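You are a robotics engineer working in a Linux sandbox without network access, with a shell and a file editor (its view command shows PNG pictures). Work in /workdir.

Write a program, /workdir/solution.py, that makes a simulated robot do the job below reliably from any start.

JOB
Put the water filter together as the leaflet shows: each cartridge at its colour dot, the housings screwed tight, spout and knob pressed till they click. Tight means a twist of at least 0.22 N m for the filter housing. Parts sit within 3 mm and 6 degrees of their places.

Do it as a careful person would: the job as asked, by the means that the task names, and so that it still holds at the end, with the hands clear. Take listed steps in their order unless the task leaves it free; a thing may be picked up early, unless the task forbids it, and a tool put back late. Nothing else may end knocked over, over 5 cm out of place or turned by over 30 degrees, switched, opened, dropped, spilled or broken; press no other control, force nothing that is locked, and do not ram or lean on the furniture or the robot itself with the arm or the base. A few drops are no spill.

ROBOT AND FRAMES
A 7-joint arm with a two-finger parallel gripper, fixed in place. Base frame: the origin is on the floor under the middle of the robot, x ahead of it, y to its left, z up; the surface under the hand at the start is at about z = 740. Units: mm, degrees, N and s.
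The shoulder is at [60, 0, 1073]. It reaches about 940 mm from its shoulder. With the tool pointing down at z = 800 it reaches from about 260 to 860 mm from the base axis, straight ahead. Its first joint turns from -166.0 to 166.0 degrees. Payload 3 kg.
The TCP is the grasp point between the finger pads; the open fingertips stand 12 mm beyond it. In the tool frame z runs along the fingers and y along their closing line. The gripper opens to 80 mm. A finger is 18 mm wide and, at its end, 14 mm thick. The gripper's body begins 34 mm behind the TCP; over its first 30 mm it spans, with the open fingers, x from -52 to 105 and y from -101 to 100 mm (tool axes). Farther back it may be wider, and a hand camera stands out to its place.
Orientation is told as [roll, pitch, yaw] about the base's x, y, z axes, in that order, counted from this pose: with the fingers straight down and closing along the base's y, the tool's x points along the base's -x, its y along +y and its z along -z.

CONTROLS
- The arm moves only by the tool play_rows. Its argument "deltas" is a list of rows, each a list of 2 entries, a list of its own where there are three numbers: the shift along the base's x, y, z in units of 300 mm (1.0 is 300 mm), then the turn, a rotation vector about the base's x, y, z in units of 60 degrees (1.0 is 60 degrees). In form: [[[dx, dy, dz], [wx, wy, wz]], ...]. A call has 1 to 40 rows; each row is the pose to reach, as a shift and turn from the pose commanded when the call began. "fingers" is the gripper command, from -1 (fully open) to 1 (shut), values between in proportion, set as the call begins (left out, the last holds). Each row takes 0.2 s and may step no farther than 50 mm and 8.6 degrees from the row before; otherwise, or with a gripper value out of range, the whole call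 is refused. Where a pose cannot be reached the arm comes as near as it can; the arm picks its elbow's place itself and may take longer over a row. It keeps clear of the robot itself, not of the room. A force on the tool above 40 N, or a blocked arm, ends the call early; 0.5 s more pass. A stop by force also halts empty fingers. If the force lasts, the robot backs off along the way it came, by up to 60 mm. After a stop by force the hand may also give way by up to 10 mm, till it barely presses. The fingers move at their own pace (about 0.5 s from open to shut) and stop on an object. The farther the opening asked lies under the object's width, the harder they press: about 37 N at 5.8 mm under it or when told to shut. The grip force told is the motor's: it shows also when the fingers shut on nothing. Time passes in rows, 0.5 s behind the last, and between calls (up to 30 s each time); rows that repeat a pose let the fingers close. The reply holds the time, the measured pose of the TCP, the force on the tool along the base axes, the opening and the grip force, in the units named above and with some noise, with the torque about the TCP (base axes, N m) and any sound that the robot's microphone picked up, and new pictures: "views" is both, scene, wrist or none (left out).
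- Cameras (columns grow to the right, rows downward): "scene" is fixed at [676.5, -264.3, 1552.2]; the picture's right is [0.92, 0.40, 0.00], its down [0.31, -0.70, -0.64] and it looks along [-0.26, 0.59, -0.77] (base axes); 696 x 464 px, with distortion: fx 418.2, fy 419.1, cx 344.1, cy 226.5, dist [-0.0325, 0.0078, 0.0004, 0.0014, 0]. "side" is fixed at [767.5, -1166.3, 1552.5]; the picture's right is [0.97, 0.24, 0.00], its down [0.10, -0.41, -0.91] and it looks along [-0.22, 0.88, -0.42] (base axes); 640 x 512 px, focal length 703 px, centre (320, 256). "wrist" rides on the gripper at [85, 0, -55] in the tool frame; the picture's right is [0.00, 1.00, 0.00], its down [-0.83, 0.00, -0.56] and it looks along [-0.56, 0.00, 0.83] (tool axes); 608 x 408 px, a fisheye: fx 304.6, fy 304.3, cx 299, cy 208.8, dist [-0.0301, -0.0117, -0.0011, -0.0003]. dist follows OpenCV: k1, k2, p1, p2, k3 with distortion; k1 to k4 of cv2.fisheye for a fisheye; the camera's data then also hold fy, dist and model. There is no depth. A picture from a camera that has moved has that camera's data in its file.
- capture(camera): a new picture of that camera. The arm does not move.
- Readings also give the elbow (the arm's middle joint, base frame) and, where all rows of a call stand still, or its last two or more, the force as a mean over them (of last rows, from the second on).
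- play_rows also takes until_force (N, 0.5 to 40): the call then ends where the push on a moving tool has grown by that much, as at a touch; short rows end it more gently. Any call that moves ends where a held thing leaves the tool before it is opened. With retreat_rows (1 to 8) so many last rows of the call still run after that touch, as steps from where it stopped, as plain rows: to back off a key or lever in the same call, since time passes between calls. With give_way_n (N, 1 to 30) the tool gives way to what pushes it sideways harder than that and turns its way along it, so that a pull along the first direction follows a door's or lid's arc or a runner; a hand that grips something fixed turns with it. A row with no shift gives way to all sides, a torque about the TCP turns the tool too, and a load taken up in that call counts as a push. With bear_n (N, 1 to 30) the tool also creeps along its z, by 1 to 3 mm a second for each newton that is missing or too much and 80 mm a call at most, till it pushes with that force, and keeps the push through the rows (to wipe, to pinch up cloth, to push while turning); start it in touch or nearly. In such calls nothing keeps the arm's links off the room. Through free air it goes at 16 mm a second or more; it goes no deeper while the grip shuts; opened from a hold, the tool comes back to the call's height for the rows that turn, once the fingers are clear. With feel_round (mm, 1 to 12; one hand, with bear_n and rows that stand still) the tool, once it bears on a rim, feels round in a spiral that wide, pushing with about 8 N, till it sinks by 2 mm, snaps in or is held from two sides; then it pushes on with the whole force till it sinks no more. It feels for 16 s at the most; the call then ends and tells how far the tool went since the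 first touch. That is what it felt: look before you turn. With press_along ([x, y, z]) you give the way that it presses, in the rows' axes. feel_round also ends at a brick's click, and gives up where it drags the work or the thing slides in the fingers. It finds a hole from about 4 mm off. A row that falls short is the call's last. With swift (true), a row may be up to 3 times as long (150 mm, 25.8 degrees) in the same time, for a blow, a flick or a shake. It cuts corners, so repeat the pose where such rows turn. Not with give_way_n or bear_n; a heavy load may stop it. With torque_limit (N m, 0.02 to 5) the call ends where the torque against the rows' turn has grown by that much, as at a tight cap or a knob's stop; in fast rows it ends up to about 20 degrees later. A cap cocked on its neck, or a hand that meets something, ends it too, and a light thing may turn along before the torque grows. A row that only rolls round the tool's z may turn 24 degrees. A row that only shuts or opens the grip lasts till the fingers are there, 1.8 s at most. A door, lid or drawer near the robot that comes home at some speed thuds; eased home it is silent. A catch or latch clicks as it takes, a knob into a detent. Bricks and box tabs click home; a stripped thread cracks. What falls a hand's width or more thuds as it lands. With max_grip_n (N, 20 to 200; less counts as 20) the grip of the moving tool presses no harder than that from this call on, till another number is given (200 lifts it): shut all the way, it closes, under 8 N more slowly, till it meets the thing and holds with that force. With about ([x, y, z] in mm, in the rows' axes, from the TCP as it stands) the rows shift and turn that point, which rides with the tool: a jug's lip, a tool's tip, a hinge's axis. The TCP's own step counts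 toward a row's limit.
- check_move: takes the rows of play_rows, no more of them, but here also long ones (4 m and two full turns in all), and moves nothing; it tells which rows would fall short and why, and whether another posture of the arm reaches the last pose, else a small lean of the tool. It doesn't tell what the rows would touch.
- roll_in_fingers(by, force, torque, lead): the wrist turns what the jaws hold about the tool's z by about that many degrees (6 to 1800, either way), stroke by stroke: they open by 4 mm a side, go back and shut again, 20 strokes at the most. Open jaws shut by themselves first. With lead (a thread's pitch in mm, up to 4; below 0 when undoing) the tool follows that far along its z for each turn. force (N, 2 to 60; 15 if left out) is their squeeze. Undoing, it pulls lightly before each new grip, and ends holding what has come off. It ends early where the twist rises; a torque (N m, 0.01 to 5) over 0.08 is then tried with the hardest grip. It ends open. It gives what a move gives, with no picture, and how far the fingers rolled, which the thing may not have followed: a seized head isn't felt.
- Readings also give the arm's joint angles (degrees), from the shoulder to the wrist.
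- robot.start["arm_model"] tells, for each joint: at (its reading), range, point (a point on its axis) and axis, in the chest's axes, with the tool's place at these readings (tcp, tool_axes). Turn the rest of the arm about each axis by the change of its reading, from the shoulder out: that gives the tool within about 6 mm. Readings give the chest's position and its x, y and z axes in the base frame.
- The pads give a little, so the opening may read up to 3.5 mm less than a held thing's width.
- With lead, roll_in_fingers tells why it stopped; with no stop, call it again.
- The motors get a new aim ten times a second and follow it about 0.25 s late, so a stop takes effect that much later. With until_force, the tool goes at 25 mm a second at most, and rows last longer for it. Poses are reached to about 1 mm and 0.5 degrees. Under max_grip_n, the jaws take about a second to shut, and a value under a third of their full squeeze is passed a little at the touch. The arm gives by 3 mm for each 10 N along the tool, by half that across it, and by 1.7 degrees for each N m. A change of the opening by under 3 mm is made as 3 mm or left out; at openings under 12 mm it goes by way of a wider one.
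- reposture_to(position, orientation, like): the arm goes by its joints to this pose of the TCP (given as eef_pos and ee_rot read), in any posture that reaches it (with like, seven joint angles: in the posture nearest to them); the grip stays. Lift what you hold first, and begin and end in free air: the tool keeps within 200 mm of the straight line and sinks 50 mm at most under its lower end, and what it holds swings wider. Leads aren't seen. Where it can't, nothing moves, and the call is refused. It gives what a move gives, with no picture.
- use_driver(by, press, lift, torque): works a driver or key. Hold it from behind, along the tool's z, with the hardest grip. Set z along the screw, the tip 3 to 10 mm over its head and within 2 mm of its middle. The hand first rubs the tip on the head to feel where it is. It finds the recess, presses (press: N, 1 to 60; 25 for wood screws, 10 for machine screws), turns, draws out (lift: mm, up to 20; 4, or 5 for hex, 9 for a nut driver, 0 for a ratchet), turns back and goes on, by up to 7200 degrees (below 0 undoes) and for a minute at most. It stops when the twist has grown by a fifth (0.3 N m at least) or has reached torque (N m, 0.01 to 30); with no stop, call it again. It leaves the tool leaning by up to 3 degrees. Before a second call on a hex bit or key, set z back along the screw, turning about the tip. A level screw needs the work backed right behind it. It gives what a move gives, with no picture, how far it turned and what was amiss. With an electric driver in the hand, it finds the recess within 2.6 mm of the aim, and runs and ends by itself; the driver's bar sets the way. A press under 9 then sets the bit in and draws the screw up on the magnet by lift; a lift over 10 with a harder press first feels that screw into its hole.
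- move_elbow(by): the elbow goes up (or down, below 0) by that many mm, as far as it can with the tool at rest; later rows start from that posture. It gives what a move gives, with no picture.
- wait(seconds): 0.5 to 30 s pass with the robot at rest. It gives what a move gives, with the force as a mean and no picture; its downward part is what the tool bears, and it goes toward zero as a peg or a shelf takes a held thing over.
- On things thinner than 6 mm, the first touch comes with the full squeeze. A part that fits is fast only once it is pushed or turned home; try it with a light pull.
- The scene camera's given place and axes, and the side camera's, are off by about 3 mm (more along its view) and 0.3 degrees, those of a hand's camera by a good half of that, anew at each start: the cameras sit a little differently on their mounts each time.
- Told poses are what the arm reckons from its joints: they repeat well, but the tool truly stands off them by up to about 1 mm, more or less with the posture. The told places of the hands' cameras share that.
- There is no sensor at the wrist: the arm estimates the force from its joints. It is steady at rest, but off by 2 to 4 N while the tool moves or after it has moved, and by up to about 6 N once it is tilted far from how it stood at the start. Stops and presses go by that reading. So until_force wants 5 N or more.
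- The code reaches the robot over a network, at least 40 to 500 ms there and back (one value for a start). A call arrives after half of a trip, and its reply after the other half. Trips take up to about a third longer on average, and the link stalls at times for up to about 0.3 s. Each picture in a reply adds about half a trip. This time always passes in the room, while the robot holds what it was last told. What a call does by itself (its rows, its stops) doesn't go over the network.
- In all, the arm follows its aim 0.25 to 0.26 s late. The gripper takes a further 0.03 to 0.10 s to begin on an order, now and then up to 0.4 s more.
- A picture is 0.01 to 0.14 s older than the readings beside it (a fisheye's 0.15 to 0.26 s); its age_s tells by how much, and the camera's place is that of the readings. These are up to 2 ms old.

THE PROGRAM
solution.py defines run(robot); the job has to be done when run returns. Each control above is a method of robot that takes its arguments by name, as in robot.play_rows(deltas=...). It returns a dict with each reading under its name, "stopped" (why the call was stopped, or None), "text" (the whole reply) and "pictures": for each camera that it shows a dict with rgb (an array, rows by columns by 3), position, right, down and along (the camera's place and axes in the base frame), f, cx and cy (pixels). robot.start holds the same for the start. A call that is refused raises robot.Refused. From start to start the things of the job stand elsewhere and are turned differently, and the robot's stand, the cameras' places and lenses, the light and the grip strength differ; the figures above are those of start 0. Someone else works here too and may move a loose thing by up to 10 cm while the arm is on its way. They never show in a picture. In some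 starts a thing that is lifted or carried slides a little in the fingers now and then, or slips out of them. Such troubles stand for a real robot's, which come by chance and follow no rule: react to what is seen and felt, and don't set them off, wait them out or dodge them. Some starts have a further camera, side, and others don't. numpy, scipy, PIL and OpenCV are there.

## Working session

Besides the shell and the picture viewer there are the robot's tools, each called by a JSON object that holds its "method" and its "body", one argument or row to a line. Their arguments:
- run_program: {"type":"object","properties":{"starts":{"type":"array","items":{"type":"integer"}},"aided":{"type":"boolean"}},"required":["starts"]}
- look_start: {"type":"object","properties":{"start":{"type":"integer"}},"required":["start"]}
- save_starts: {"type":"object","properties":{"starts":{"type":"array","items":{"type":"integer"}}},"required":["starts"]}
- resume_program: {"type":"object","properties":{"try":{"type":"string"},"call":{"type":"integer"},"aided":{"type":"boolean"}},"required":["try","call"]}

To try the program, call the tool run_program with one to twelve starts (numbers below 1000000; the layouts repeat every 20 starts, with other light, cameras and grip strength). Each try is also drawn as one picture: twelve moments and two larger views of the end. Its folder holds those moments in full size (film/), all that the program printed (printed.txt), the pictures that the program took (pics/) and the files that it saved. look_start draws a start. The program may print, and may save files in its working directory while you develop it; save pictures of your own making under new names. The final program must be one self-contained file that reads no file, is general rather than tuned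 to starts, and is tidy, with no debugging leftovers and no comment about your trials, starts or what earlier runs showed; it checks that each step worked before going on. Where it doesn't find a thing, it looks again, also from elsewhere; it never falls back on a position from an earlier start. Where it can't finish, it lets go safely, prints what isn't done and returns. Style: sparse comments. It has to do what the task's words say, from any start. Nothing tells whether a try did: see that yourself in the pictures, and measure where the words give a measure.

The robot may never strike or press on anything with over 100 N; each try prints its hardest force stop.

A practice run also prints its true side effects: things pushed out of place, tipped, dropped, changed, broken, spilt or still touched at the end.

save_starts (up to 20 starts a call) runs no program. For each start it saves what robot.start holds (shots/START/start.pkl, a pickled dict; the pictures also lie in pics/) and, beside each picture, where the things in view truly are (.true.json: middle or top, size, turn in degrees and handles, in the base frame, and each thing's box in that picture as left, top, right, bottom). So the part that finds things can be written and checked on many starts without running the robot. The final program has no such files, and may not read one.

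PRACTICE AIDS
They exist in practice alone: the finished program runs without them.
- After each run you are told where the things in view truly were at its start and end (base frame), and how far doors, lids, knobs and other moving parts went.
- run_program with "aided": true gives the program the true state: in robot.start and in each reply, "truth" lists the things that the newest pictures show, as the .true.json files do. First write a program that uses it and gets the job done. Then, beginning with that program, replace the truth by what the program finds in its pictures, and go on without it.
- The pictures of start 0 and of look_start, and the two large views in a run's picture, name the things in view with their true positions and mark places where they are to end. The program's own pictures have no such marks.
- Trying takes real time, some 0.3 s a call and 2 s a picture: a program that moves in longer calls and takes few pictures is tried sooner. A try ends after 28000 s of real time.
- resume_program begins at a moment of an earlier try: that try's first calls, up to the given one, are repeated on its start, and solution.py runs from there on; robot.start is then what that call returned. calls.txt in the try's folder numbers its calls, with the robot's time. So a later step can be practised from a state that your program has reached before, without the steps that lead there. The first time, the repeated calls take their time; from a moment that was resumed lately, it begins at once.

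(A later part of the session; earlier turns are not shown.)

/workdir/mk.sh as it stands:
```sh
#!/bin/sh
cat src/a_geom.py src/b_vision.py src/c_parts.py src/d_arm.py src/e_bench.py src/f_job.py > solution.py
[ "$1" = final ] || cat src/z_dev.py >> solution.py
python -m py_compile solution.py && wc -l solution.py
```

```bash
cd /workdir && cat src/c_parts.py src/d_arm.py
```

```text
# ---------------------------------------------------------------- the kit

TABLE = 740.0
TRAY_FLOOR, TRAY_RIM, RAIL_LINE = 4.0, 12.0, -51.0
HOLDER = (105.0, -52.0, 6.0)
# Places on the filter's base: from the middle of its foot, x along it, y to its back.
SLAB, NECK_TOP, BOSS_TOP, STEM_TOP = 30.0, 44.0, 52.0, 42.0
NECKS = ((-125.0, 0.0), (-35.0, 0.0), (55.0, 0.0))
BOSS, STEM = (135.1, 20.25), (143.1, -26.65)
DOTS = [(x - 35, -50, 15) for x, _ in NECKS]


def cartridge(cue, colour):
    body = lathe([(17.5, 0), (18.5, 1), (18.5, 98.5), (17, 100)])
    return Shape([(body, cue)], [((0, 0, 100), 6.0, 0, 'light')], colour, circle(11, 94, 5))


def tray(length, width, rails=()):
    corners = square(1, 2) * (length / 2 - 16, width / 2 - 16, 0)
    rim, wall = (Convex(np.vstack([c + circle(r, z - d, 16) for c in corners for d in (0, 1)]))
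                 for r, z in ((16, TRAY_RIM), (11, TRAY_RIM - 1.5)))
    bars = [(Convex(grid((-124, 124), (y - 3, y + 3), (TRAY_RIM - 0.5, TRAY_RIM))), 'light') for y in rails]
    bulk = np.vstack([solid.column() for solid in (rim, wall, *(bar for bar, _ in bars))])
    spots = square(1, 2 / 3) * (length / 2 - 18, width / 2 - 18, 0) + TRAY_FLOOR * UP
    return Shape([(Convex(rim.verts - UP), 'blue'), *bars], (), 'slate', spots, hollow=True, bulk=bulk)


GOOSENECK = [(0, 0, 54), *[(27 - 27 * np.cos(a), 0, 131 + 27 * np.sin(a)) for a in np.linspace(0, np.pi, 7)], (54, 0, 114)]
SHEET = grid(np.linspace(-205, 205, 30), np.linspace(0, 1, 30)) @ [(1, 0, 0), (0, 134, 274), (0, 0, 0)]
SHAPES = {
    'seal': Shape([(lathe([(27.5, 0), (28, 0.5), (28, 3.5), (27.5, 4)]), 'dark')], [((0, 0, 4), 24, 4, 'dark')],
                  'black', circle(26, 3, 8), hollow=True),
    'sediment cartridge': cartridge('any', 'white'),
    'carbon cartridge': cartridge('dark', 'black'),
    'mineral cartridge': cartridge('orange', 'orange'),
    'cap': Shape([(lathe([(21.6, 0), (21.6, 10.6), (20.1, 12.2)]), 'green')], (), 'green', circle(13, 12, 5)),
    'housing': Shape([(lathe([(28.4, 0), (28.4, 18)]), 'blue'), (lathe([(27.3, 17), (26.6, 117), (21.5, 122.5)]), 'any')],
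                     (), 'blue', circle(14, 115, 5)),
    'knob': Shape([(lathe([(12.5, 0), (12.4, 15.5), (11.2, 19)]), 'navy')], (), 'deep blue', circle(6, 19, 5)),
    'trim ring': Shape([(lathe([(18, 0), (18, 7.8), (14.4, 12)]), None)],
                       [((0, 0, 12), 11.6, 0, 'light'), ((0, 0, 12), 14.4, 0, 'any'), ((0, 0, 7.8), 18, 0, 'any')]),
    'spout': Shape([(lathe([(13, 16), (13, 46), (5, 54)]), 'any'),
                    *[(pipe(a, b, 5), 'any') for a, b in zip(GOOSENECK, GOOSENECK[1:])]]),
    'cartridge tray': tray(288, 228, (RAIL_LINE - 18, RAIL_LINE + 18)),
    'housing tray': tray(288, 197),
    'leaflet': Shape([(Convex(np.vstack([SHEET, SHEET + (0, 1, 0)])), 'any')], hollow=True, bulk=SHEET),
}
RIMS = {'cartridge tray': tray(288, 228), 'housing tray': SHAPES['housing tray']}
CARTRIDGES = ('sediment cartridge', 'carbon cartridge', 'mineral cartridge')
PACKED = {'cartridge tray': (*CARTRIDGES, 'cap', 'seal'), 'housing tray': ('housing', 'spout', 'knob', 'trim ring')}

# width between the pads, opening on the way down, grip point and lean in the part's axes,
# heights of its foot where it meets its seat, where it is surely in and where it is home,
# the least likeness that counts, and the rating that leaves no doubt
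Part = namedtuple('Part', 'count width opening grip lean entry inside home likely sure')
PARTS = {
    'seal': Part(3, 4.5, 16, (0, 26, 11), 0, NECK_TOP, NECK_TOP, SLAB, 0.55, 0.72),
    **{kind: Part(1, 36.5, 52, (0, 0, 80), 0, 54, 42, SLAB, 0.55, 0.82) for kind in CARTRIDGES},
    'cap': Part(3, 42.7, 52, (0, 0, 14), 0, 130, 127.5, 121, 0.6, 0.8),
    'housing': Part(3, 54.5, 67, (0, 0, 108), 0, 133, 47, 34, 0.5, 0.6),
    'knob': Part(1, 25.2, 35, (0, 0, 15), 0, STEM_TOP, 39, 30.5, 0.6, 0.72),
    'trim ring': Part(1, 34.5, 44, (0, 0, 15), 8, BOSS_TOP, 48, SLAB, 0.5, 0.64),
    'spout': Part(1, 10, 26, (1.8, 0, 138), 15, BOSS_TOP, 48, 36, 0.33, 0.36),
}
THREAD_START = 40.0


def fallen(kind):
    """Attitudes in which a dropped part may rest, about the point under its middle."""
    shape = SHAPES[kind]
    if kind in (*CARTRIDGES, 'housing'):
        return [flat(0, 0, shape.radius, yaw) @ pose(turn=(0, 90, 0)) @ inv(shape.middle)
                for yaw in range(0, 360 if kind == 'housing' else 180, 12)]
    return [pose((0, 0, 10))] + [flat(0, 0, 0.3 * shape.radius, yaw) @ pose(turn=(0, 17, 0)) for yaw in range(0, 360, 60)]


def assembly(fitted):
    """The filter's base with the parts (kind, pose on the base) that are on it."""
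    def taken(xy, *kinds):
        return any(kind in kinds and norm(T[:2, 3] - xy) < 10 for kind, T in fitted)

    solids = [(Convex(grid((-170, 170), (-50, 50), (0, SLAB - 0.5))), None),
              (lathe([(11, SLAB), (11, BOSS_TOP)], (*BOSS, 0)), None)]
    solids += [(lathe([(23, SLAB), (23, NECK_TOP)], (*xy, 0)), None) for xy in NECKS]
    holes = [((*xy, NECK_TOP), 19.9, 0, 'light') for xy in NECKS if not taken(xy, 'housing', *CARTRIDGES)]
    if not taken(BOSS, 'spout'):
        holes.append(((*BOSS, BOSS_TOP), 6.4, 0, 'light'))
    if not taken(STEM, 'knob'):
        solids.append((lathe([(3.4, SLAB), (3.4, STEM_TOP - 1.5), (2.2, STEM_TOP)], (*STEM, 0)), 'orange'))
    for kind, T in fitted:
        if kind == 'housing' or not taken(T[:2, 3], 'housing'):
            firm = kind in ('seal', 'housing', 'knob')
            solids += [(Convex(apply(T, solid.verts)), cue if firm else None) for solid, cue in SHAPES[kind].solids]
    return Shape(solids, holes)


def hand_boxes(gap):
    """The fingers, the body, the camera, the wrist and the room between the pads, as corners in the tool's axes."""
    g = gap / 2
    boxes = [((-w, w), sorted((s * g, s * (g + t))), zs) for s in (1, -1) for w, t, zs in ((9, 14, (-12, 12)), (12, 28, (-34, -12)))]
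    boxes += [((-31, 31), (-101, 101), (-105, -34)), ((-52, -30), (-21, 21), (-80, -38)),
              ((30, 105), (-25, 25), (-85, -34)), ((-52, 52), (-52, 52), (-300, -105)), ((-9, 9), (-g, g), (-34, 12))]
    return np.array(boxes, float).transpose(0, 2, 1)


def hand_shape(gap):
    return Shape([(Convex(grid(*(box + [[-0.7], [0.7]]).T)), None) for box in hand_boxes(gap)[:5]], bulk=())


# ---------------------------------------------------------------- the arm

SHOULDER = np.array([60.0, 0.0, 1073.0])
TRAVEL = 1000.0
STILL = ((0, 0, 0), (0, 0, 0))


def roll_needed(T):
    """The last joint's angle at a pose, with the elbow upright."""
    return wrap(heading(T[:3, 3] - SHOULDER) - heading(T[:3, 1]) + 135) - 45


def overreach(T):
    """By how much the wrist would be too far from the shoulder."""
    flange = T[:3, 3] - 207 * T[:3, 2] - SHOULDER
    return norm(flange - 88 * unit(flange - (flange @ T[:3, 2]) * T[:3, 2])) - 703


def within_reach(T):
    while overreach(T) > 0:
        T = pose(5 * unit((SHOULDER - T[:3, 3]) * (1, 1, 0))) @ T
    return T


def strained(T):
    """A tool that leans far has to point across or toward the robot, and with the camera below it only one way round."""
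    outward = T[:3, 2] @ unit((T[:3, 3] - SHOULDER) * (1, 1, 0))
    return tilt(T) < 150 and (outward > 0.35 or T[2, 0] < 0 < roll_needed(T))


def at_height(T, z):
    return raised(T, z - T[2, 3])


class Arm:
    def __init__(self, robot):
        self.robot, self.reply = robot, robot.start
        self.in_hand, self.held = None, None
        self.clicked = False

    @property
    def pose(self):
        turn = Rotation.from_euler('xyz', self.reply['ee_rot'], degrees=True).as_rotvec(degrees=True)
        return pose(self.reply['eef_pos'], turn) @ pose(turn=(0, 180, 0))

    @property
    def part(self):
        return self.pose @ self.held

    @property
    def gap(self):
        return self.reply['finger_gap']

    @property
    def roll(self):
        return self.reply['joint angles'][6]

    def rows(self, steps, gap=None, **options):
        """Plays (shift, turn) steps, in mm and degrees from where the tool is; tells whether they all ran."""
        if gap is not None:
            options['fingers'] = 1 - gap / 40
        deltas = [[(np.array(d) / 300).tolist(), (np.array(w) / 60).tolist()] for d, w in steps]
        try:
            self.reply = self.robot.play_rows(deltas=deltas, **options)
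        except self.robot.Refused as refusal:
            raise Trouble(f'a move was refused ({refusal})')
        self.clicked |= any(sound in str(self.reply.get('heard')) for sound in ('snap', 'click'))
        if self.in_hand and ('left the tool' in str(self.reply['stopped']) or self.gap < PARTS[self.in_hand].width / 2):
            self.in_hand = None
            raise Trouble('the part slipped out of the fingers')
        return not self.reply['stopped']

    def fingers(self, gap):
        self.rows([STILL] * (6 if gap == 0 else 3), gap=gap, max_grip_n=60)

    def let_go(self):
        kind, self.in_hand = self.in_hand, None
        self.fingers(PARTS[kind].width + 9)

    def move(self, goal, step=45, spin=0.0, **options):
        """A straight move with eased ends; spin is the part of the turn that is made about the vertical."""
        start = self.pose
        shift = goal[:3, 3] - start[:3, 3]
        rest = rotvec(flat(0, 0, 0, -spin) @ goal @ inv(start))
        count = int(np.ceil(max(norm(shift) / step, (abs(spin) + norm(rest)) / 8, 1)))
        speed = np.r_[0.33, 0.67, np.ones(count - 2), 0.67, 0.33] if count > 2 else np.ones(count)
        shares = np.cumsum(speed) / speed.sum()
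        for part in np.array_split(shares, np.ceil(max(len(shares) / 38, abs(spin) / 150))):
            now = self.pose
            steps = [(start[:3, 3] + s * shift - now[:3, 3],
                      rotvec(flat(0, 0, 0, s * spin) @ pose(turn=s * rest) @ start @ inv(now))) for s in part]
            if not self.rows(steps + steps[-1:], **options):
                return False
        return True

    def rise(self, z):
        return z - self.pose[2, 3] < 3 or self.move(within_reach(at_height(self.pose, z)), step=35)

    def swing(self, goal, **options):
        """A move that turns the way that the wrist allows."""
        now = self.pose
        spin = heading(goal[:3, 1]) - heading(now[:3, 1])
        wanted = wrap(heading(goal[:3, 3] - SHOULDER) - heading(now[:3, 3] - SHOULDER)) + self.roll - roll_needed(goal)
        if not self.move(goal, spin=wanted + wrap(spin - wanted), **options):
            raise Trouble('a move was cut short')

    def travel(self, goal, **options):
        """Up, then across above everything."""
        if not self.rise(min(goal[2, 3], TRAVEL + 70)):
            raise Trouble('the way up was cut short')
        self.swing(goal, **options)

    def feel(self, goal, step=20, force=8, **options):
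        """A slow move that ends at a touch; tells whether it got there."""
        for _ in range(4):
            before = self.pose[:3, 3]
            if self.move(goal, step, until_force=force, **options):
                return True
            if norm(self.pose[:3, 3] - before) < 2:
                break
        return norm(self.pose[:3, 3] - goal[:3, 3]) < 1

    def descend(self, goal, **options):
        if not self.feel(goal, **options):
            raise Trouble('the hand met something on the way down')

    def settle(self, goal, tip=(0, 0, 0)):
        """Takes out the small error that a move leaves at a point of the tool."""
        for _ in range(4):
            error = (apply(goal, tip) - apply(self.pose, tip)) * (1, 1, 0)
            if norm(error) > 0.35:
                self.rows([(0.6 * error, (0, 0, 0))] * 2)

    def press(self, force, rows=7, **options):
        self.rows([STILL] * rows, bear_n=force, press_along=[0, 0, -1], **options)

    def push(self, z, most, click=False):
        """Bears down, harder only while nothing gives, till the tool rests at z or the part clicks; gives its height."""
        force = 6
        while force <= most and not (click and self.clicked):
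            before = self.pose[2, 3]
            self.press(force)
            if before - self.pose[2, 3] < 0.6:
                if force > 12 and not click and self.pose[2, 3] - z < 1.5:
                    break
                force += 4
        lowest = self.pose[2, 3]
        self.press(1, rows=4)
        return lowest

    def twist(self, angle, rate, **options):
        """Turns clockwise; tells whether the twist limit ended it."""
        count = int(np.ceil(abs(angle) / rate))
        steps = [((0, 0, 0), (0, 0, -angle * k / count)) for k in range(1, count + 1)]
        return not self.rows(steps + steps[-1:], **options)

    def nudge(self, angle):
        """Turns a little clockwise and tells the twist that it then holds at rest."""
        self.rows([((0, 0, 0), (0, 0, -angle))] * 5)
        return self.reply['moment'][2]
```

```bash
cd /workdir && cat src/e_bench.py
```

```text
# ---------------------------------------------------------------- what stands where

UPRIGHT = (2, 2, 0.3, 0, 0, 0)
TURNABLE = (2, 2, 0, 0, 0, 2)
FREE = (4, 4, 5, 7, 7, 0)
BLOCKED = 100.0


class Bench:
    """Finds the things on the table and keeps track of them."""

    def __init__(self, arm):
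        self.arm = arm
        self.white, self.mount = None, np.zeros(6)
        self.base, self.fitted, self.model = None, [], assembly([])
        self.fixed, self.loose = {}, {kind: [] for kind in PARTS}
        self.middle = {}

    def look(self):
        arm = self.arm
        arm.rows([STILL], views='wrist')
        load = [(SHAPES[arm.in_hand], arm.part)] if arm.in_hand else []
        return View(arm.reply['pictures']['wrist'], arm.pose, hand_shape(arm.gap), load, self.white).mounted(self.mount)

    def overlook(self, point, roll=0):
        """A picture from high over a point, with the camera facing nearly straight down."""
        yaw = heading(point - SHOULDER) - roll
        tool = tool_pose(apply(flat(*point[:2], 0, yaw), (25, 0, 1075)), yaw, -20)
        self.arm.travel(within_reach(tool), gap=None if self.arm.in_hand else 80)
        return self.look()

    def add(self, kind, T):
        self.fitted.append((kind, inv(self.base) @ T))
        self.model = assembly(self.fitted)

    def missing(self, kind):
        return PARTS[kind].count - sum(kind == other for other, _ in self.fitted)

    def others(self, skip=None):
        things = [(SHAPES[kind], T) for kind, poses in self.loose.items() for T in poses]
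        things += [(SHAPES[kind], T) for kind, T in self.fixed.items()]
        things += [] if self.base is None else [(self.model, self.base)]
        return [(shape, T) for shape, T in things if T is not skip]

    def obstacles(self, skip=None):
        return np.vstack([apply(T, shape.bulk) for shape, T in self.others(skip)])

    def surroundings(self):
        """Spots that between them cover the table round the base and the trays."""
        return [apply(self.base, (x, y, 0)) for x, y in ((0, -180), (0, 60), (-480, -120), (480, -120))]

    def grounded(self, places, kind=None):
        """Puts places on the surface that a part would stand on there."""
        places = places * (1, 1, 0) + TABLE * UP
        for name in PACKED:
            local = np.abs(apply(inv(self.fixed[name]), places))
            places[(local[:, :2] < SHAPES[name].verts[:, :2].max(0)).all(1), 2] = TABLE + TRAY_FLOOR
        if kind == 'seal':
            local = np.abs(apply(inv(self.fixed['cartridge tray']), places) - (0, RAIL_LINE, 0))
            places[(local[:, :2] < (124, 17)).all(1), 2] = TABLE + TRAY_RIM
        places[(np.abs(apply(inv(self.base), places))[:, :2] < (170, 50)).all(1), 2] = TABLE + SLAB
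        return places

    def survey(self):
        views = self.sweep()
        self.white = np.median([view.white for view in views], axis=0)
        self.calibrate()
        for view in views:
            view.mounted(self.mount)
        places = apply(self.base, square(170, 7) + (60, 200, 0))
        turns = yaws(heading(self.base[:, 0]), 36, 3)
        self.fixed['leaflet'] = self.best(views, SHAPES['leaflet'], places, turns, 3)[1]
        for name in PACKED:
            self.find_tray(name, views)
        for name in reversed(PACKED):
            self.scan(name)

    def sweep(self):
        """Looks over the whole table for the two trays and the base between them."""
        places = square(860, 5) + (*SHOULDER[:2], TABLE + TRAY_FLOOR)
        places = places[(abs(norm((places - SHOULDER)[:, :2], axis=1) - 540) < 320) & (places[:, 0] > -150)]
        views = []
        for bearings, radius in (((55, 15, -25), 515), ((-45, -5, 35, 75), 580)):
            views += [self.overlook(apply(flat(*SHOULDER, bearing), (radius, 0, 0))) for bearing in bearings]
            hits = {name: self.distinct(search(views, SHAPES[kind], places), 3, PARTS[kind].likely)
                    for name, kind in (('cartridge tray', 'cap'), ('housing tray', 'housing'))}
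            if all(hits.values()):
                self.middle = {name: np.mean([T[:3, 3] for _, T in found], 0) for name, found in hits.items()}
                left, right = self.middle.values()
                turns = [turn for flip in (0, 180) for turn in yaws(heading(right - left) + flip, 42, 3)]
                return views + self.find_base((left + right) / 2 - TRAY_FLOOR * UP, turns)
        raise Trouble('the trays of parts were not found')

    @staticmethod
    def best(views, shape, places, turns, blur, others=()):
        score, T = search(views, shape, places, turns, blur, others)[0]
        return score, fit(views, shape, T, TURNABLE, others)[0]

    @staticmethod
    def distinct(hits, count, least, pts=((0, 0, 0),)):
        kept = []
        for score, T in sorted(hits, key=lambda hit: -hit[0]):
            if score > least and len(kept) < count and all(apart(T, U, pts) > 20 for _, U in kept):
                kept.append((score, T))
        return kept

    def calibrate(self):
        """Views of the base from several sides tell how the camera sits on the hand; one of them shows the dots."""
        views = []
        for z, turns in ((TRAVEL, (90, 0, -90)), (875, (-90, 0, 90))):
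            for turn in turns:
                tool = self.base @ tool_pose((-20, -40 * (turn == 0), z - TABLE), 90 + turn)
                if views and self.arm.pose[2, 3] > z + 10:
                    self.arm.descend(tool)
                else:
                    self.arm.travel(tool)
                views.append(self.look())

        def state(x):
            return [view.mounted(x[:6]) for view in views], self.base @ flat(x[6], x[7], 0, x[8])

        x, support = align(state, self.model, (2, 2, 2, 0.3, 0.3, 0.3, 5, 5, 2), (10, 6, 4, 3, 2, 1.5))
        if support < 0.6:
            raise Trouble('the views of the base do not agree')
        self.mount, self.base = x[:6], state(x)[1]
        r, b, v = (tone.mean(1) for tone in views[4].tones(np.array([apply(self.base, dot + grid((-2, 0, 2))) for dot in DOTS])))
        merit = {'sediment cartridge': v, 'carbon cartridge': -v, 'mineral cartridge': 2 * (r - b)}
        self.order = max(permutations(CARTRIDGES), key=lambda order: sum(merit[kind][k] for k, kind in enumerate(order)))

    def find_tray(self, name, views):
        places = self.middle[name] * (1, 1, 0) + TABLE * UP + square(120, 6)
        turns = yaws(heading(self.fixed[name][:, 0]), 32, 4) if name in self.fixed else yaws(0, 90, 3)
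        T = self.best(views, RIMS[name], places, turns, 3)[1]
        ends = [attitude(T) @ flat(0, 0, 0, flip) for flip in (0, 180)]
        self.fixed[name] = self.best(views, SHAPES[name], T[:3, 3] + square(3, 1), ends, 1.5)[1]
        self.middle[name] = self.fixed[name][:3, 3]

    def scan(self, name, spots=()):
        """Looks for all that is left of a tray's parts: on it, round further spots, then from other sides."""
        rated = {kind: [] for kind in PACKED[name]}

        def keep(kind, least):
            self.loose[kind] = [T for _, T in self.distinct(rated[kind], self.missing(kind), least, SHAPES[kind].axis)]
            return len(self.loose[kind]) == self.missing(kind)

        for rolls, k in product(((0, -90), (70, -150)), range(1 + len(spots))):
            point = [self.middle[name], *spots][k]
            views = [self.overlook(point, roll) for roll in rolls]
            if k == 0:
                self.find_tray(name, views)
            for upright in (True, False):
                for kind in [kind for kind in rated if not keep(kind, PARTS[kind].sure)]:
                    rated[kind] += self.find(kind, views, point, upright)
                    keep(kind, PARTS[kind].sure)
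            if all(len(self.loose[kind]) == self.missing(kind) for kind in rated):
                return True
        for kind in rated:
            keep(kind, PARTS[kind].likely)
        return False

    def find(self, kind, views, point, upright):
        """Further parts of a kind round a point, as (rating, pose)."""
        shape, others = SHAPES[kind], self.others()
        if not (upright or shape.colour):
            return []
        if kind == 'spout':
            holders = [apply(self.fixed['housing tray'] @ flat(0, 0, 0, flip), HOLDER) for flip in (0, 180)]
            return [self.best(views, shape, np.vstack([p + square(12, 2) for p in holders]), yaws(0, 180, 6), 1.5, others)]
        step, turns, blur = (3, [np.eye(4)], 1.5) if upright else (4, fallen(kind), 2.5)
        hits = search(views, shape, self.grounded(point + square(240, step), kind), turns, blur, others)
        taken = [self.base @ T for _, T in self.fitted]
        taken += [T @ SHAPES[k].middle for k, poses in self.loose.items() for T in poses if upright or k == kind]
        rated = []
        for _, T in self.distinct(hits, 10, PARTS[kind].likely - (0.1 if upright else 0.2)):
            T, support = self.refine(views, kind, T, others)
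            if support > 0.4 and all(apart(T @ shape.middle, U) > 25 for U in taken):
                rated.append(((likeness(views, shape, T, np.zeros((1, 3)), 1.5, others)[0] + support) / 2, T))
        return rated

    def refine(self, views, kind, T, others):
        """Fits a part; one that stands is taken to be level unless that is clearly wrong."""
        shape, level = SHAPES[kind], (T, -1)
        if tilt(T) < 45:
            start = T if tilt(T) < 0.1 else pose(self.grounded((T @ shape.middle)[None, :3, 3], kind)[0])
            level = fit(views, shape, start, UPRIGHT, others, reaches=(4, 3, 2, 1.5))
            if level[1] > 0.65 or not shape.colour:
                return level
        free = fit(views, shape, T, FREE, others, shape.middle[:3, 3], reaches=(9, 7, 5, 3, 2, 1.5))
        return free if free[1] > level[1] + 0.2 else level

    def refind(self, views, kind, T, reach=4):
        """The exact pose of a part that the last view shows about where it was, else None."""
        shape, others = SHAPES[kind], self.others(T)
        step = min(1.5, 2 / views[-1].scale(apply(T, shape.height * UP)))
        score, U = search(views, shape, T[:3, 3] + square(reach, step), [attitude(T)], 2, others)[0]
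        if min(score, likeness(views[-1:], shape, U, np.zeros((1, 3)), 2, others)[0] + 0.1) < PARTS[kind].likely - 0.05:
            return None
        return (fit(views, shape, U, TURNABLE, others) if kind == 'spout' else self.refine(views, kind, U, others))[0]

    def unchanged(self, view):
        """Whether the loose parts that show well near the hand are still in their places."""
        for kind, poses in self.loose.items():
            for T in poses:
                if apart(T, view.tool) < 200 and view.visible(apply(T, SHAPES[kind].verts[::3]), self.others(T)).mean() > 0.8:
                    if self.refind([view], kind, T) is None:
                        return False
        return True

    def follow_base(self, view, xy):
        """Refines the base's pose round one of its seats; tells whether it is still about where it was."""
        others = self.others(self.base)
        turns = [turn @ flat(-xy[0], -xy[1], 0) for turn in yaws(heading(self.base[:, 0]), 1, 1)]
        score, T = search([view], self.model, apply(self.base, (*xy, 0)) + square(4, 1), turns, 2, others)[0]
        T, support = fit([view], self.model, T, (2, 2, 0, 0, 0, 0.5), others, pivot=(*xy, 0))
        if score > 0.25 and support > 0.5:
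            self.base = T
        return self.base is T

    def measure_held(self, view):
        """Follows the held part as it slides or swings between the pads."""
        arm, view.load = self.arm, ()
        shape, pivot, spin = SHAPES[arm.in_hand], inv(arm.held)[:3, 3], 0.5 * (arm.in_hand == 'spout')
        T, support = fit([view], shape, view.tool @ arm.held, (1.5, 1, 1.5, 0.5, 1, spin), pivot=pivot)
        if support < 0.6:
            turns = [attitude(view.tool) @ pose(turn=turn) @ arm.held for turn in grid(range(-15, 16, 5), range(-21, 22, 3))]
            places = apply(view.tool, grid(np.arange(-9, 9.1, 1.5), (0,), np.arange(-12, 30.1, 1.5)))
            fits = [fit([view], shape, U, (2, 1, 3, 2, 2, spin), pivot=pivot) for _, U in search([view], shape, places, turns, 3)[:6]]
            U, rival = max(fits, key=lambda found: found[1])
            if rival > max(0.5, support + 0.15):
                T = U
            elif support < 0.35:
                if shape.colour:
                    raise Trouble(f'the {arm.in_hand} does not sit well in the fingers')
                T = view.tool @ arm.held
        arm.held, view.load = inv(view.tool) @ T, [(shape, T)]

    def find_base(self, point=None, turns=None):
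        if point is None:
            point, turns = self.base[:3, 3], yaws(heading(self.base[:, 0]), 45, 3)
        views = []
        for roll in (0, -70, 70):
            views.append(self.overlook(point, roll))
            score, T = self.best(views, self.model, point + square(156, 6), turns, 2.5)
            if score > 0.8 - 0.1 * len(views) and views[-1].visible(apply(T, self.model.verts[:8] + 2 * SLAB * UP)).mean() > 0.7:
                self.base = T
                return views
        raise Trouble('the base was not found')

    def cramp(self, tool, gap, points, grasping=False):
        """How close the hand comes to the points and to the surface, and the wrist to its limits."""
        boxes = hand_boxes(gap)[:None if grasping else -1]
        low, high = boxes.transpose(1, 0, 2)[:, :, None]
        local = apply(inv(tool), points[norm(points[:, :2] - tool[:2, 3], axis=1) < 240])
        out = np.maximum(low - local, local - high)
        beside = (norm(out.clip(0), axis=2) + out.max(2).clip(max=0)).min(1, initial=100)
        corners = apply(tool, np.vstack([grid(*box.T) for box in boxes]))
        over = (corners - self.grounded(corners))[:, 2].reshape(len(boxes), -1).min(1)
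        roll = roll_needed(tool)
        room = np.r_[beside, over + 3, 140 - abs(roll + 45), 5 - overreach(tool)]
        return np.exp(-room / 4).sum() + 0.05 * (roll / 90) ** 2 + BLOCKED * (int(room.min() < 2) + strained(tool))

    def roomiest(self, tools, gap, skip=None):
        """Of some poses of the tool the one that keeps the hand best clear of all but the part to be grasped."""
        points = self.obstacles(skip)
        grasping = any(skip is T for poses in self.loose.values() for T in poses)
        return min(tools, key=lambda tool: self.cramp(tool, gap, points, grasping))

    def free_places(self, kind, attitudes):
        """Poses on the trays at which a part would touch nothing."""
        shape, tree = SHAPES[kind], KDTree(self.obstacles()[:, :2])
        spots = np.vstack([apply(self.fixed[name], square(1, 0.25) * (100, 64, 0) + TRAY_FLOOR * UP) for name in PACKED])
        places = [pose(spot) @ turn for spot in spots for turn in attitudes]
        return [T for T in places if tree.query(apply(T, shape.axis)[:, :2])[0].min() > shape.radius + 14]
```

```bash
cd /workdir && cat src/f_job.py
```

```text
# ---------------------------------------------------------------- the work

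HOVER = 35.0
CLEAR = 925.0
TIGHT = 0.5
PECKS = ((0, 0), (0, 0), (1.5, 0), (-1.5, 0), (3, 0), (-3, 0), (0, 1.5), (0, -1.5), (4.5, 0), (-4.5, 0))


def tray_of(kind):
    return next(name for name, kinds in PACKED.items() if kind in kinds)


def grips(kind, T, leans=None):
    """Poses of the tool that take a standing part."""
    part = PARTS[kind]
    if kind == 'spout':
        return [T @ tool_pose(part.grip, 180, part.lean)]
    x, y, z = part.grip
    z = max(z, 12.6) if T[2, 3] < TABLE + TRAY_RIM - 2 else z
    return [T @ flat(0, 0, 0, yaw) @ tool_pose((x, side * y, z + 1.5 * (lean != part.lean)), 0, lean)
            for yaw in range(0, 360, 5) for side in ((1, -1) if y else (1,)) for lean in leans or [part.lean]]


def lying_grips(kind, T, aslant):
    """Poses of the tool that take a lying part: aslant at its top end, or straight from above at its middle."""
    shape = SHAPES[kind]
    ends = [T, T @ shape.middle @ pose(turn=(0, 180, 0)) @ inv(shape.middle)][:2 if kind in CARTRIDGES else 1]
    z, ways = (shape.height - 20, ((45, 0), (54, 0))) if aslant else (shape.height / 2, ((90, 0), (90, 180)))
    return [U @ tool_pose((0, 0, z), heading(-U[2, :2]), lean) @ flat(0, 0, -back, roll)
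            for U in ends for lean, roll in ways for back in (3, 7)]


class Job:
    def __init__(self, robot):
        self.arm = Arm(robot)
        self.bench = Bench(self.arm)
        self.origin, self.mishap = None, []
        self.on_seat, self.turned = False, 0

    def take(self, kind, T, tool):
        """Grips a part; tells whether it was still there."""
        arm, bench, part, shape = self.arm, self.bench, PARTS[kind], SHAPES[kind]
        way = T[:3, 2] if tilt(T) < 45 else UP
        proud = max(0, ((apply(T, shape.verts) - tool[:3, 3]) @ way).max())
        views = []
        if kind == 'spout':
            # Chrome shows its ends badly, so it is seen from the side as well.
            sides = [T @ tool_pose((27, 0, 250), yaw) for yaw in (90, -90)]
            arm.travel(within_reach(min(sides, key=lambda U: abs(roll_needed(U) + 45))), gap=80)
            views.append(bench.look())
        arm.travel(within_reach(at_height(tool, max(TRAVEL, tool[2, 3] + proud + 80))), gap=80)
        views.append(bench.look())
        if not bench.unchanged(views[-1]):
            return False
        arm.descend(pose((proud + 35) * way) @ tool, gap=part.opening)
        seen = bench.refind(views + [bench.look()], kind, T, 6)
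        if seen is None:
            return False
        tool = seen @ inv(T) @ tool
        arm.descend(pose((proud + 16) * way) @ tool)
        arm.descend(tool, step=4)
        arm.settle(tool)
        arm.fingers(0)
        if abs(arm.gap - part.width) > max(1, 0.06 * part.width):
            arm.fingers(part.opening)
            raise Trouble(f'the fingers did not get the {kind}')
        bench.loose[kind] = [U for U in bench.loose[kind] if U is not T]
        spin = 0 if kind == 'spout' else heading((inv(seen) @ tool)[:, 1]) - 90
        self.origin = arm.pose
        arm.in_hand, arm.held = kind, inv(arm.pose) @ seen @ flat(0, 0, 0, spin)
        return True

    def lift(self):
        if not self.arm.move(raised(self.arm.pose, 25), step=6):
            raise Trouble(f'the {self.arm.in_hand} did not come up')

    def carry(self, tool):
        """Takes the held part to high over a pose of the tool."""
        self.arm.travel(within_reach(at_height(tool, max(TRAVEL, CLEAR + PARTS[self.arm.in_hand].grip[2]))))

    def put_down(self, tool):
        self.carry(tool)
        if self.arm.feel(raised(tool, 30)):
            self.arm.feel(raised(tool, -2), step=2, force=6)
        self.arm.let_go()

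    def rearrange(self, kind, T):
        """Stands a part that is hemmed in, askew or lying on a free place; tells whether it was still there.

        Where the hand can't come aslant at a lying one, it is first laid down elsewhere."""
        arm, bench, part, shape = self.arm, self.bench, PARTS[kind], SHAPES[kind]
        cramp = partial(bench.cramp, gap=part.opening, points=bench.obstacles(T), grasping=True)
        lying = tilt(T) > 45
        tool = min(lying_grips(kind, T, True) if lying else grips(kind, T, (0, 10, 20, -12, -25, -40)), key=cramp)
        stays_lying = lying and cramp(tool) > BLOCKED
        if stays_lying:
            tool = min(lying_grips(kind, T, False), key=cramp)
        if cramp(tool) > BLOCKED + 8:
            raise Trouble(f'the hand has no room to take the {kind}')
        if not self.take(kind, T, tool):
            return False
        self.lift()
        bench.measure_held(bench.look())

        def cost(place):
            later = lying_grips(kind, place, True) if stays_lying else [place @ tool_pose(part.grip, 0, part.lean)]
            return cramp(place @ inv(arm.held)) + min(map(cramp, later))

        rest = np.eye(4)
        if stays_lying:
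            rest = pose(shape.radius * UP) @ attitude(tool_pose((0, 0, 0), 0) @ arm.held) @ inv(shape.middle)
        place = min(bench.free_places(kind, [turn @ rest for turn in yaws(0, 170, 20)]), key=cost, default=None)
        if place is None or cost(place) > BLOCKED + 8:
            raise Trouble(f'there is no free place for the {kind}')
        self.put_down(place @ inv(arm.held))
        bench.loose[kind].append(place if stays_lying else pose(place[:3, 3]))
        return True

    def pick(self, kind, wary):
        """Lifts the nearest part of a kind; if wary, from a free place."""
        bench, gap, misses = self.bench, PARTS[kind].opening, 0
        for _ in range(8):
            if bench.loose[kind]:
                T = min(bench.loose[kind], key=lambda T: apart(T, pose(SHOULDER)))
                tool = bench.roomiest(grips(kind, T), gap, T)
                if kind == 'spout' or not (wary or tilt(T) > 0.1 or bench.cramp(tool, gap, bench.obstacles(T), True) > BLOCKED):
                    if self.take(kind, T, tool):
                        return self.lift()
                elif self.rearrange(kind, T):
                    wary = False
                    continue
            misses += 1
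            everywhere = misses > 1 or not bench.loose[kind]
            bench.scan(tray_of(kind), self.mishap + everywhere * bench.surroundings())
            if everywhere and not bench.loose[kind]:
                break
        raise Lost(f'no {kind} was found')

    def bring(self, kind, xy):
        """Carries the held part to just over its seat; gives the pose in which it will be home."""
        arm, bench, part = self.arm, self.bench, PARTS[kind]
        for _ in range(3):
            turns = (-90,) if kind == 'spout' else range(0, 360, 5)
            tools = [bench.base @ flat(*xy, part.home, turn) @ inv(arm.held) for turn in turns]
            seat = inv(bench.base) @ bench.roomiest(tools, part.width + 8) @ arm.held
            if apart(arm.part, bench.base @ seat) > 8:
                self.carry(bench.base @ seat @ inv(arm.held))
            for _ in range(3):
                view = bench.look()
                bench.measure_held(view)
                if not bench.follow_base(view, xy):
                    break
                hover = bench.base @ at_height(seat, part.entry + HOVER) @ inv(arm.held)
                if abs(arm.pose[2, 3] - hover[2, 3]) < 25 and norm(rotvec(hover @ inv(arm.pose))) < 4:
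                    return self.cartridge_top(view, xy, bench.base @ seat) if kind == 'cap' else bench.base @ seat
                arm.descend(hover)
            bench.find_base()
        raise Trouble('the base could not be made out')

    def cartridge_top(self, view, xy, seat):
        """A cartridge may lean in its neck, so the cap goes where its top is seen."""
        kind, T = next((kind, T) for kind, T in self.bench.fitted if kind in CARTRIDGES and norm(T[:2, 3] - xy) < 10)
        T, support = fit([view], SHAPES[kind], self.bench.base @ T, (1, 1, 0.3, 1, 1, 0))
        return pose((apply(T, (0, 0, 100)) - seat[:3, 3]) * (1, 1, 0)) @ seat if support > 0.35 else seat

    def insert(self, kind, xy):
        """Lowers the held part into its seat; if it lands on a rim, looks again and then tries a little to each side."""
        arm, part = self.arm, PARTS[kind]
        for peck in PECKS[:None if kind == 'spout' else 4]:
            home = self.bring(kind, xy) @ flat(*peck, 0) @ inv(arm.held)

            def at(foot):
                return raised(home, foot - part.home)

            arm.descend(at(part.entry + 5))
            arm.settle(at(part.entry + 5), arm.held[:3, 3])
            if kind == 'seal':
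                # The inner finger has to open above the neck's rim.
                arm.move(at_height(home, max(at(part.entry + 2)[2, 3], TABLE + NECK_TOP + 14.5)), step=1, until_force=6)
                return
            if kind != 'housing' or (arm.feel(at(part.entry - 8), step=1.5) and arm.feel(at(NECK_TOP + 3), step=4)):
                arm.feel(at(THREAD_START + 1 if kind == 'housing' else part.home + 1), step=1.2, force=7)
            arm.press(7)
            if arm.pose[2, 3] < at(part.inside)[2, 3]:
                return
            arm.move(at(part.entry + HOVER), step=8)
        raise Trouble(f'the {kind} does not go onto its seat')

    def push_down(self, kind, xy, gap, foot, across=None):
        """Presses a part on its seat with the fingertips till its foot is at a height; tells whether it got there."""
        arm, bench, part = self.arm, self.bench, PARTS[kind]
        tips = (*xy, foot + SHAPES[kind].height)
        turns = range(0, 360, 5) if across is None else [across + flip + d for flip in (0, 180) for d in range(-20, 21, 5)]
        home = bench.roomiest([bench.base @ tool_pose(tips, yaw, part.lean) @ pose((0, 0, -12)) for yaw in turns], gap)
        start = raised(home, part.inside - foot + 7)
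        arm.rise(start[2, 3] + 12)
        arm.swing(at_height(home, arm.pose[2, 3]), step=15, gap=gap)
        arm.descend(start)
        arm.settle(start)
        arm.move(raised(home, 2), step=1.5, until_force=6)
        return abs(arm.push(home[2, 3], 30, click=kind == 'knob') - home[2, 3]) < 2.5

    def seat_seal(self, xy):
        """First flush with the neck's rim, which centres it, then down the neck; crosswise if it hangs."""
        for across in (90, 0, 45, 135):
            self.push_down('seal', xy, 38, NECK_TOP - SHAPES['seal'].height, across)
            self.push_down('seal', xy, 50, SLAB, across)
            if self.is_home('seal', xy):
                return
        raise Trouble('the seal does not go down its neck')

    def regrip(self):
        """Lets go of a housing on its thread, turns the wrist back and takes it squarely again."""
        arm, part = self.arm, PARTS['housing']
        housing = flat(*arm.part[:2, 3], np.clip(arm.part[2, 3], TABLE + part.home, TABLE + THREAD_START))
        arm.let_go()
        back = arm.roll + 170
        yaw = heading(arm.pose[:, 1]) - 90 + back
        arm.move(tool_pose((*arm.pose[:2, 3], apply(housing, part.grip)[2]), yaw), spin=back)
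        housing, support = fit([self.bench.look()], SHAPES['housing'], housing, (2, 2, 0.5, 0, 0, 0), reaches=(9, 5, 3, 2))
        if support < 0.3:
            raise Trouble('the housing is not on its neck')
        arm.settle(housing @ tool_pose(part.grip, yaw))
        arm.fingers(0)
        arm.in_hand, arm.held = 'housing', inv(arm.pose) @ housing

    def screw(self):
        """Turns the held housing down its thread, stroke by stroke, till it holds the twist at rest."""
        arm = self.arm
        for count in range(12):
            if count == 0 or arm.roll > 60:
                self.regrip()
            before, stroke = heading(arm.pose[:, 1]), min(280, 95 - arm.roll)
            tight = arm.twist(stroke, 8, bear_n=6, torque_limit=0.3) and any(arm.nudge(2) > TIGHT for _ in range(8))
            self.turned += wrap(before - heading(arm.pose[:, 1]) - stroke / 2) + stroke / 2
            if tight:
                arm.nudge(-1)
                if self.turned > 360 or arm.part[2, 3] < TABLE + PARTS['housing'].home + 2:
                    return
                # Tight so soon means cocked: back till the thread drops in.
                back = min(self.turned + 120, arm.roll + 170)
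                arm.twist(-back, 8, bear_n=4)
                self.turned = max(0, self.turned - back)
        raise Trouble('the housing does not get tight')

    def inspect(self, kind, xy):
        """Looks at a seat from over it; gives the pose of the part that is on it, or None."""
        arm, bench, part, shape = self.arm, self.bench, PARTS[kind], SHAPES[kind]
        seat = bench.base @ flat(*xy, part.home, -90)
        height = TABLE + part.home + shape.height + 55
        if apart(arm.pose, seat) > 10:
            tool = bench.roomiest([bench.base @ tool_pose((*xy, height - TABLE), yaw, part.lean) for yaw in range(0, 360, 5)], 80)
            arm.travel(within_reach(at_height(tool, TRAVEL)), gap=80)
            arm.descend(tool)
        arm.rise(height)
        view = bench.look()
        others = [(SHAPES[k], bench.base @ T) for k, T in bench.fitted if norm(T[:2, 3] - xy) > 10]
        others += [(assembly([]), bench.base)] if kind == 'trim ring' else []
        places = seat[:3, 3] + grid(np.arange(-6, 6.1, 1.5), np.arange(-6, 6.1, 1.5), np.arange(-3, 20))
        score, T = search([view], shape, places, [attitude(seat)], 2, others)[0]
        T, support = fit([view], shape, T, (1, 1, 1.5, 1, 1, 3 * (kind == 'spout')), others)
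        return T if score > 0.3 and support > 0.3 else None

    def is_home(self, kind, xy):
        """A look confirms what was felt; only a seal can hang above where the fingertips went."""
        T = self.inspect(kind, xy)
        if T is None:
            return False
        off = inv(self.bench.base @ flat(*xy, PARTS[kind].home, -90)) @ T
        return norm(rotvec(off)) < 4.5 and (kind != 'seal' or off[2, 3] < 2.7)

    def fasten(self, kind, xy):
        """Takes a part that is on its seat, in the hand or not, all the way home."""
        arm, part = self.arm, PARTS[kind]
        snaps = kind in ('knob', 'spout')
        if arm.in_hand:
            if kind == 'housing':
                self.screw()
            elif kind != 'seal':
                arm.push(arm.pose[2, 3] - (arm.part[2, 3] - TABLE - part.home), 30 if kind == 'spout' else 18, click=snaps)
            arm.let_go()
        if kind == 'seal':
            return self.seat_seal(xy)
        if kind not in ('housing', 'spout') and not (snaps and arm.clicked):
            if not self.push_down(kind, xy, 26 if kind == 'trim ring' else 3, part.home):
                raise Trouble(f'the {kind} does not go home')
        if snaps and not arm.clicked:
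            raise Trouble(f'the {kind} has not clicked')
        if not self.is_home(kind, xy):
            raise Trouble(f'the {kind} is not home on its seat')

    def free_hand(self):
        """Leaves a part that is still in the fingers on its seat, or else where it came from."""
        if self.arm.in_hand and self.on_seat:
            self.arm.let_go()
        elif self.arm.in_hand:
            self.put_down(self.origin)

    def install(self, kind, xy):
        arm, bench = self.arm, self.bench
        seated, arm.clicked, self.turned = None, False, 0
        for attempt in range(6):
            try:
                if attempt:
                    self.free_hand()
                    bench.find_base()
                    seated = self.inspect(kind, xy)
                    if (seated is None or attempt % 2 == 0) and bench.scan(tray_of(kind), self.mishap):
                        seated = None
                self.on_seat = seated is not None
                if not self.on_seat:
                    self.pick(kind, wary=attempt >= 2)
                    self.insert(kind, xy)
                    self.on_seat = True
                elif kind in ('housing', 'spout'):
                    self.take_seated(kind, seated)
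                self.fasten(kind, xy)
                return bench.add(kind, bench.base @ flat(*xy, PARTS[kind].home, -90))
            except Lost:
                raise
            except Trouble as trouble:
                print(f'Trying the {kind} again: {trouble}.')
                self.mishap = [arm.pose[:3, 3]]
        raise Trouble(f'the {kind} could not be fitted')

    def take_seated(self, kind, T):
        """Takes hold of a part that is on its seat already; a spout is swivelled to the front."""
        arm, T = self.arm, flat(*T[:3, 3], heading(T[:, 0]))
        if not self.take(kind, T, self.bench.roomiest(grips(kind, T), PARTS[kind].opening)):
            raise Trouble(f'the {kind} could not be taken on its seat')
        if kind == 'spout':
            turn = wrap(heading(self.bench.base[:, 0]) - 90 - heading(arm.part[:, 0]))
            arm.move(arm.part @ flat(0, 0, 0, turn) @ inv(arm.held), until_force=10)

    def steps(self):
        yield from (('seal', xy) for xy in NECKS)
        yield from zip(self.bench.order, NECKS)
        yield from ((kind, xy) for kind in ('cap', 'housing') for xy in NECKS)
        yield from (('knob', STEM), ('trim ring', BOSS), ('spout', BOSS))

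    def withdraw(self):
        try:
            self.free_hand()
            self.arm.rise(TRAVEL + 50)
        except Trouble as trouble:
            print(f'The hand may not be clear: {trouble}.')


def run(robot):
    job = Job(robot)
    try:
        job.bench.survey()
        for kind, xy in job.steps():
            job.install(kind, xy)
        print('The water filter is put together.')
    except Trouble as trouble:
        left = ', '.join(f'{job.bench.missing(kind)} x {kind}' for kind in PARTS if job.bench.missing(kind))
        print(f'Stopped: {trouble}. Not fitted: {left}.')
    job.withdraw()
```

```bash
cd /workdir && cat src/z_dev.py; ls runs | tail -5; ls tmp
```

```text
# ================================================================ development tracing
import pickle as _pickle, time as _time, traceback as _tb
_log = open('trace.txt', 'w', buffering=1)
_shots = []
_KIND = {'housing seal': 'seal', 'cartridge cap': 'cap', 'filter housing': 'housing', 'valve knob': 'knob', 'spout trim ring': 'trim ring', 'swivel spout': 'spout', 'water filter base': 'base'}
_state = {'calls': 0, 'job': None, 'truth': {}}
def _say(*a): print(*a, file=_log)
def _p(T): return 'None' if T is None else '[%.1f %.1f %.1f|%.1f %.1f %.0f]' % (*T[:3, 3], *(T[:2, 2] * 57.3), heading(T[:, 0]))
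def _name(shape): return next((k for k, s in SHAPES.items() if s is shape), 'base')
def _true(kind, T):
    c = []
    for t in _state['truth']:
        if _KIND.get(t['name'], t['name']) == kind:
            U = flat(*t['centre'], t['yaw'])
            U = U @ pose((0, -8, -27)) if kind == 'base' else U @ pose((0, 23.5, -82)) if kind == 'spout' else raised(U, -SHAPES[kind].height / 2)
            d = T[:3, 3] - U[:3, 3] if kind in ('base', 'spout') else (T @ SHAPES[kind].middle)[:3, 3] - t['centre']
            c.append((norm(d), d.round(1).tolist(), t['tilt']))
    return 'err %s tilt %s' % min(c)[1:] if c else ''
def _wrap(owner, name, after):
    f = owner[name] if isinstance(owner, dict) else getattr(owner, name)
    def g(*a, **k):
        r = f(*a, **k)
        after(r, *a, **k)
        return r
    owner.__setitem__(name, g) if isinstance(owner, dict) else setattr(owner, name, g)
def _before(owner, name):
    f = getattr(owner, name)
    def g(s, *a, **k):
        _say('>>', name, *[x for x in a if isinstance(x, (str, tuple))], 'cpu', round(_time.process_time()))
        try: return f(s, *a, **k)
        except Trouble as t:
            _say('!! trouble in', name, t); raise
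    setattr(owner, name, g)
def _rows(ok, s, steps, gap=None, **o):
    r = s.reply; _state['calls'] += 1
    if r.get('truth'): _state['truth'] = r['truth']
    if 'views' in o:
        _shots.append((str(_state['calls']), r)); _say(_state['calls'], 'LOOK', len(_shots) - 1, r['eef_pos'], r['ee_rot']); return
    o = {k[:5]: v for k, v in o.items() if k not in ('press_along', 'max_grip_n')}
    _say(_state['calls'], r['time'], len(steps), o or '', '' if gap is None else f'g{gap}', r['eef_pos'], r['ee_rot'], 'F', r['ft_force'], 'M', r['moment'][2], 'gap', r['finger_gap'], r['grasp_force'], 'j7', r['joint angles'][6],
         *(['HEARD', r['heard']] if r.get('heard') else []), *(['STOP', r['stopped'].replace('stopped in ','').replace('the force on the tool changed by as much as was asked','touch').split(';')[0][:70]] if r['stopped'] else []), *[l for l in r['text'].split('\n') if 'feel' in l or 'felt' in l])
_rows0 = Arm.rows
def _rows1(s, steps, gap=None, **o):
    try: return _rows0(s, steps, gap, **o)
    finally: _rows(None, s, steps, gap, **o)
Arm.rows = _rows1
_wrap(globals(), 'fit', lambda r, v, sh, T, *a, **k: _say('   fit', _name(sh), _p(r[0]), 'moved', _p(inv(T) @ r[0]), 'sup %.2f' % r[1], _true(_name(sh), r[0])))
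_wrap(globals(), 'search', lambda r, v, sh, *a, **k: _say('   search', _name(sh), '%.2f' % r[0][0], _p(r[0][1])))
_wrap(Bench, 'calibrate', lambda r, s: _say('   mount', s.mount.round(2), _p(s.base), _true('base', s.base), s.order))
_wrap(Bench, 'find', lambda r, s, kind, *a: _say('   FOUND', kind, a[-1], ['%.2f %s %s' % (x, _p(T), _true(kind, T)) for x, T in sorted(r, key=lambda h: -h[0])[:4]]))
_wrap(Job, 'inspect', lambda r, s, kind, xy: _say('   SEAT', kind, _p(None if r is None else inv(s.bench.base @ flat(*xy, PARTS[kind].home, -90)) @ r)))
_wrap(Job, '__init__', lambda r, s, robot: _state.update(job=s))
for _n in ('scan', 'find_base', 'calibrate'): _before(Bench, _n)
for _n in [n for n in vars(Job) if n[0] != '_' and n not in ('grips', 'steps', 'is_home', 'cartridge_top')]: _before(Job, _n)
_run = run
def run(robot):
    try: _run(robot)
    except Exception:
        _say(_tb.format_exc()); raise
    finally:
        _pickle.dump(_shots, open('shots.pkl', 'wb'))
        print('cpu', round(_time.process_time()), 'looks', len(_shots))
027_start7
027_start8
027_start9
028_start16
028_start6
a.jpg
a.png
b.jpg
b1.py
b2.py
ba.pkl
ba.py
blk.py
c.jpg
c1.py
d.py
ed.py
exp_tail.py
f1.py
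f2.py
grid.py
h.py
h2.py
h3.py
h4.py
h5.py
he.pkl
ik.py
inhand.pkl
k1.py
lay.py
leaf.pkl
leaf.py
m_scene_0.jpg
m_scene_12.jpg
m_scene_18.jpg
m_scene_6.jpg
m_side_0.jpg
m_side_12.jpg
m_side_18.jpg
m_side_6.jpg
m_wrist_0.jpg
m_wrist_12.jpg
m_wrist_18.jpg
m_wrist_6.jpg
mkb.py
mont.py
o1
o2
off.py
prof.py
prof2.py
s1.py
s2.py
show.py
t1.py
t10.py
t11.py
t2.py
t3.py
t4.py
t5.py
t6.py
t7.py
t8.py
t9.py
tr.sh
trace.txt
v1.py
v2.py
v3.py
```

```bash
cd /workdir && ./mk.sh && cat tmp/blk.py tmp/ed.py tmp/off.py
```

```text
1339 solution.py
import re,sys
r,kind,k=sys.argv[1],sys.argv[2],int(sys.argv[3]); pat=sys.argv[4] if len(sys.argv)>4 else '.'; a,b=map(int,(sys.argv[5] if len(sys.argv)>5 else '0,70').split(','))
B=[x for x in open(f'/workdir/runs/{r}/trace.txt').read().split('>> install ')[1:] if x.startswith(kind)][k]
L=[re.sub(r' cpu \d+| j7 \S+|moved \[.*?\] ','',l)[:165] for l in B.split('\n') if re.search(pat,l)]
print('\n'.join(L[a:b])); print('(%d lines)'%len(L))
def sub(f,a,b):
    f='/workdir/src/'+f; s=open(f).read(); assert s.count(a)==1,(f,a,s.count(a)); open(f,'w').write(s.replace(a,b))
def between(f,a,b,new):
    f='/workdir/src/'+f; s=open(f).read(); assert s.count(a)==1,(f,a,s.count(a)); i=s.index(a); j=len(s) if b is None else s.index(b,i+1); open(f,'w').write(s[:i]+new+s[j:])
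import sys,pickle,re,cv2,numpy as np,types
src=''.join(open(f'/workdir/src/{n}.py').read() for n in ('a_geom','b_vision','c_parts','d_arm','e_bench','f_job'))
exec(compile(src,'sol','exec'),globals())
def load(run):
    shots=[r for t,r in pickle.load(open(f'/workdir/runs/{run}/shots.pkl','rb')) if r.get('pictures') and 'wrist' in r['pictures']]
    try: mount=np.array(re.search(r'mount \[(.*?)\]',open(f'/workdir/runs/{run}/trace.txt').read()).group(1).split(),float)
    except Exception: mount=np.zeros(6)
    def view(r,white=None):
        a=Arm(types.SimpleNamespace(start=r)); v=View(r['pictures']['wrist'],a.pose,hand_shape(a.gap),(),white).mounted(mount); v.reply=r; return v
    white=np.median([view(r).white for r in shots[:4]],0)
    return [view(r,white) for r in shots]
def draw(view,things,sc=2,box=None):
    im=cv2.resize(view.reply['pictures']['wrist']['rgb'][...,::-1],None,fx=sc,fy=sc,interpolation=cv2.INTER_CUBIC)
    for shape,T in things:
        for cue,_,local,px,t,n in view.trace(shape,T,3,()):
            for p in px: cv2.circle(im,tuple(np.round((p+.5)*sc-.5).astype(int)),1,(0,0,255),-1)
    return im if box is None else im[box[1]*sc:box[3]*sc,box[0]*sc:box[2]*sc]
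def P(T): return '[%.1f %.1f %.1f|%.1f %.1f %.0f]' % (*T[:3, 3], *(T[:2, 2] * 57.3), heading(T[:, 0]))
KIND = {'housing seal': 'seal', 'cartridge cap': 'cap', 'filter housing': 'housing', 'valve knob': 'knob', 'spout trim ring': 'trim ring', 'swivel spout': 'spout', 'water filter base': 'base'}
def truths(view,kind):
    out=[]
    for t in view.reply.get('truth') or []:
        if KIND.get(t['name'],t['name'])==kind:
            U=flat(*t['centre'],t['yaw'])
            out.append(U @ pose((0, -8, -27)) if kind == 'base' else U @ pose((0, 23.5, -82)) @ flat(0,0,0,-90) if kind == 'spout' else raised(U, -SHAPES[kind].height / 2))
    return out
def sheet(ims,cols):
    h=max(i.shape[0] for i in ims);w=max(i.shape[1] for i in ims)
    ims=[cv2.copyMakeBorder(i,0,h-i.shape[0],0,w-i.shape[1],0) for i in ims]
    while len(ims)%cols: ims.append(ims[0]*0)
    cv2.imwrite('/workdir/tmp/a.jpg',np.vstack([np.hstack(ims[k:k+cols]) for k in range(0,len(ims),cols)]),[1,92])
def crop(view,things,p,half,sc):
    c=view.project(np.array(p,float)).round().astype(int); x=np.clip(c[0],half,608-half);y=np.clip(c[1],half,408-half)
    return draw(view,things,sc,(x-half,y-half,x+half,y+half))
```

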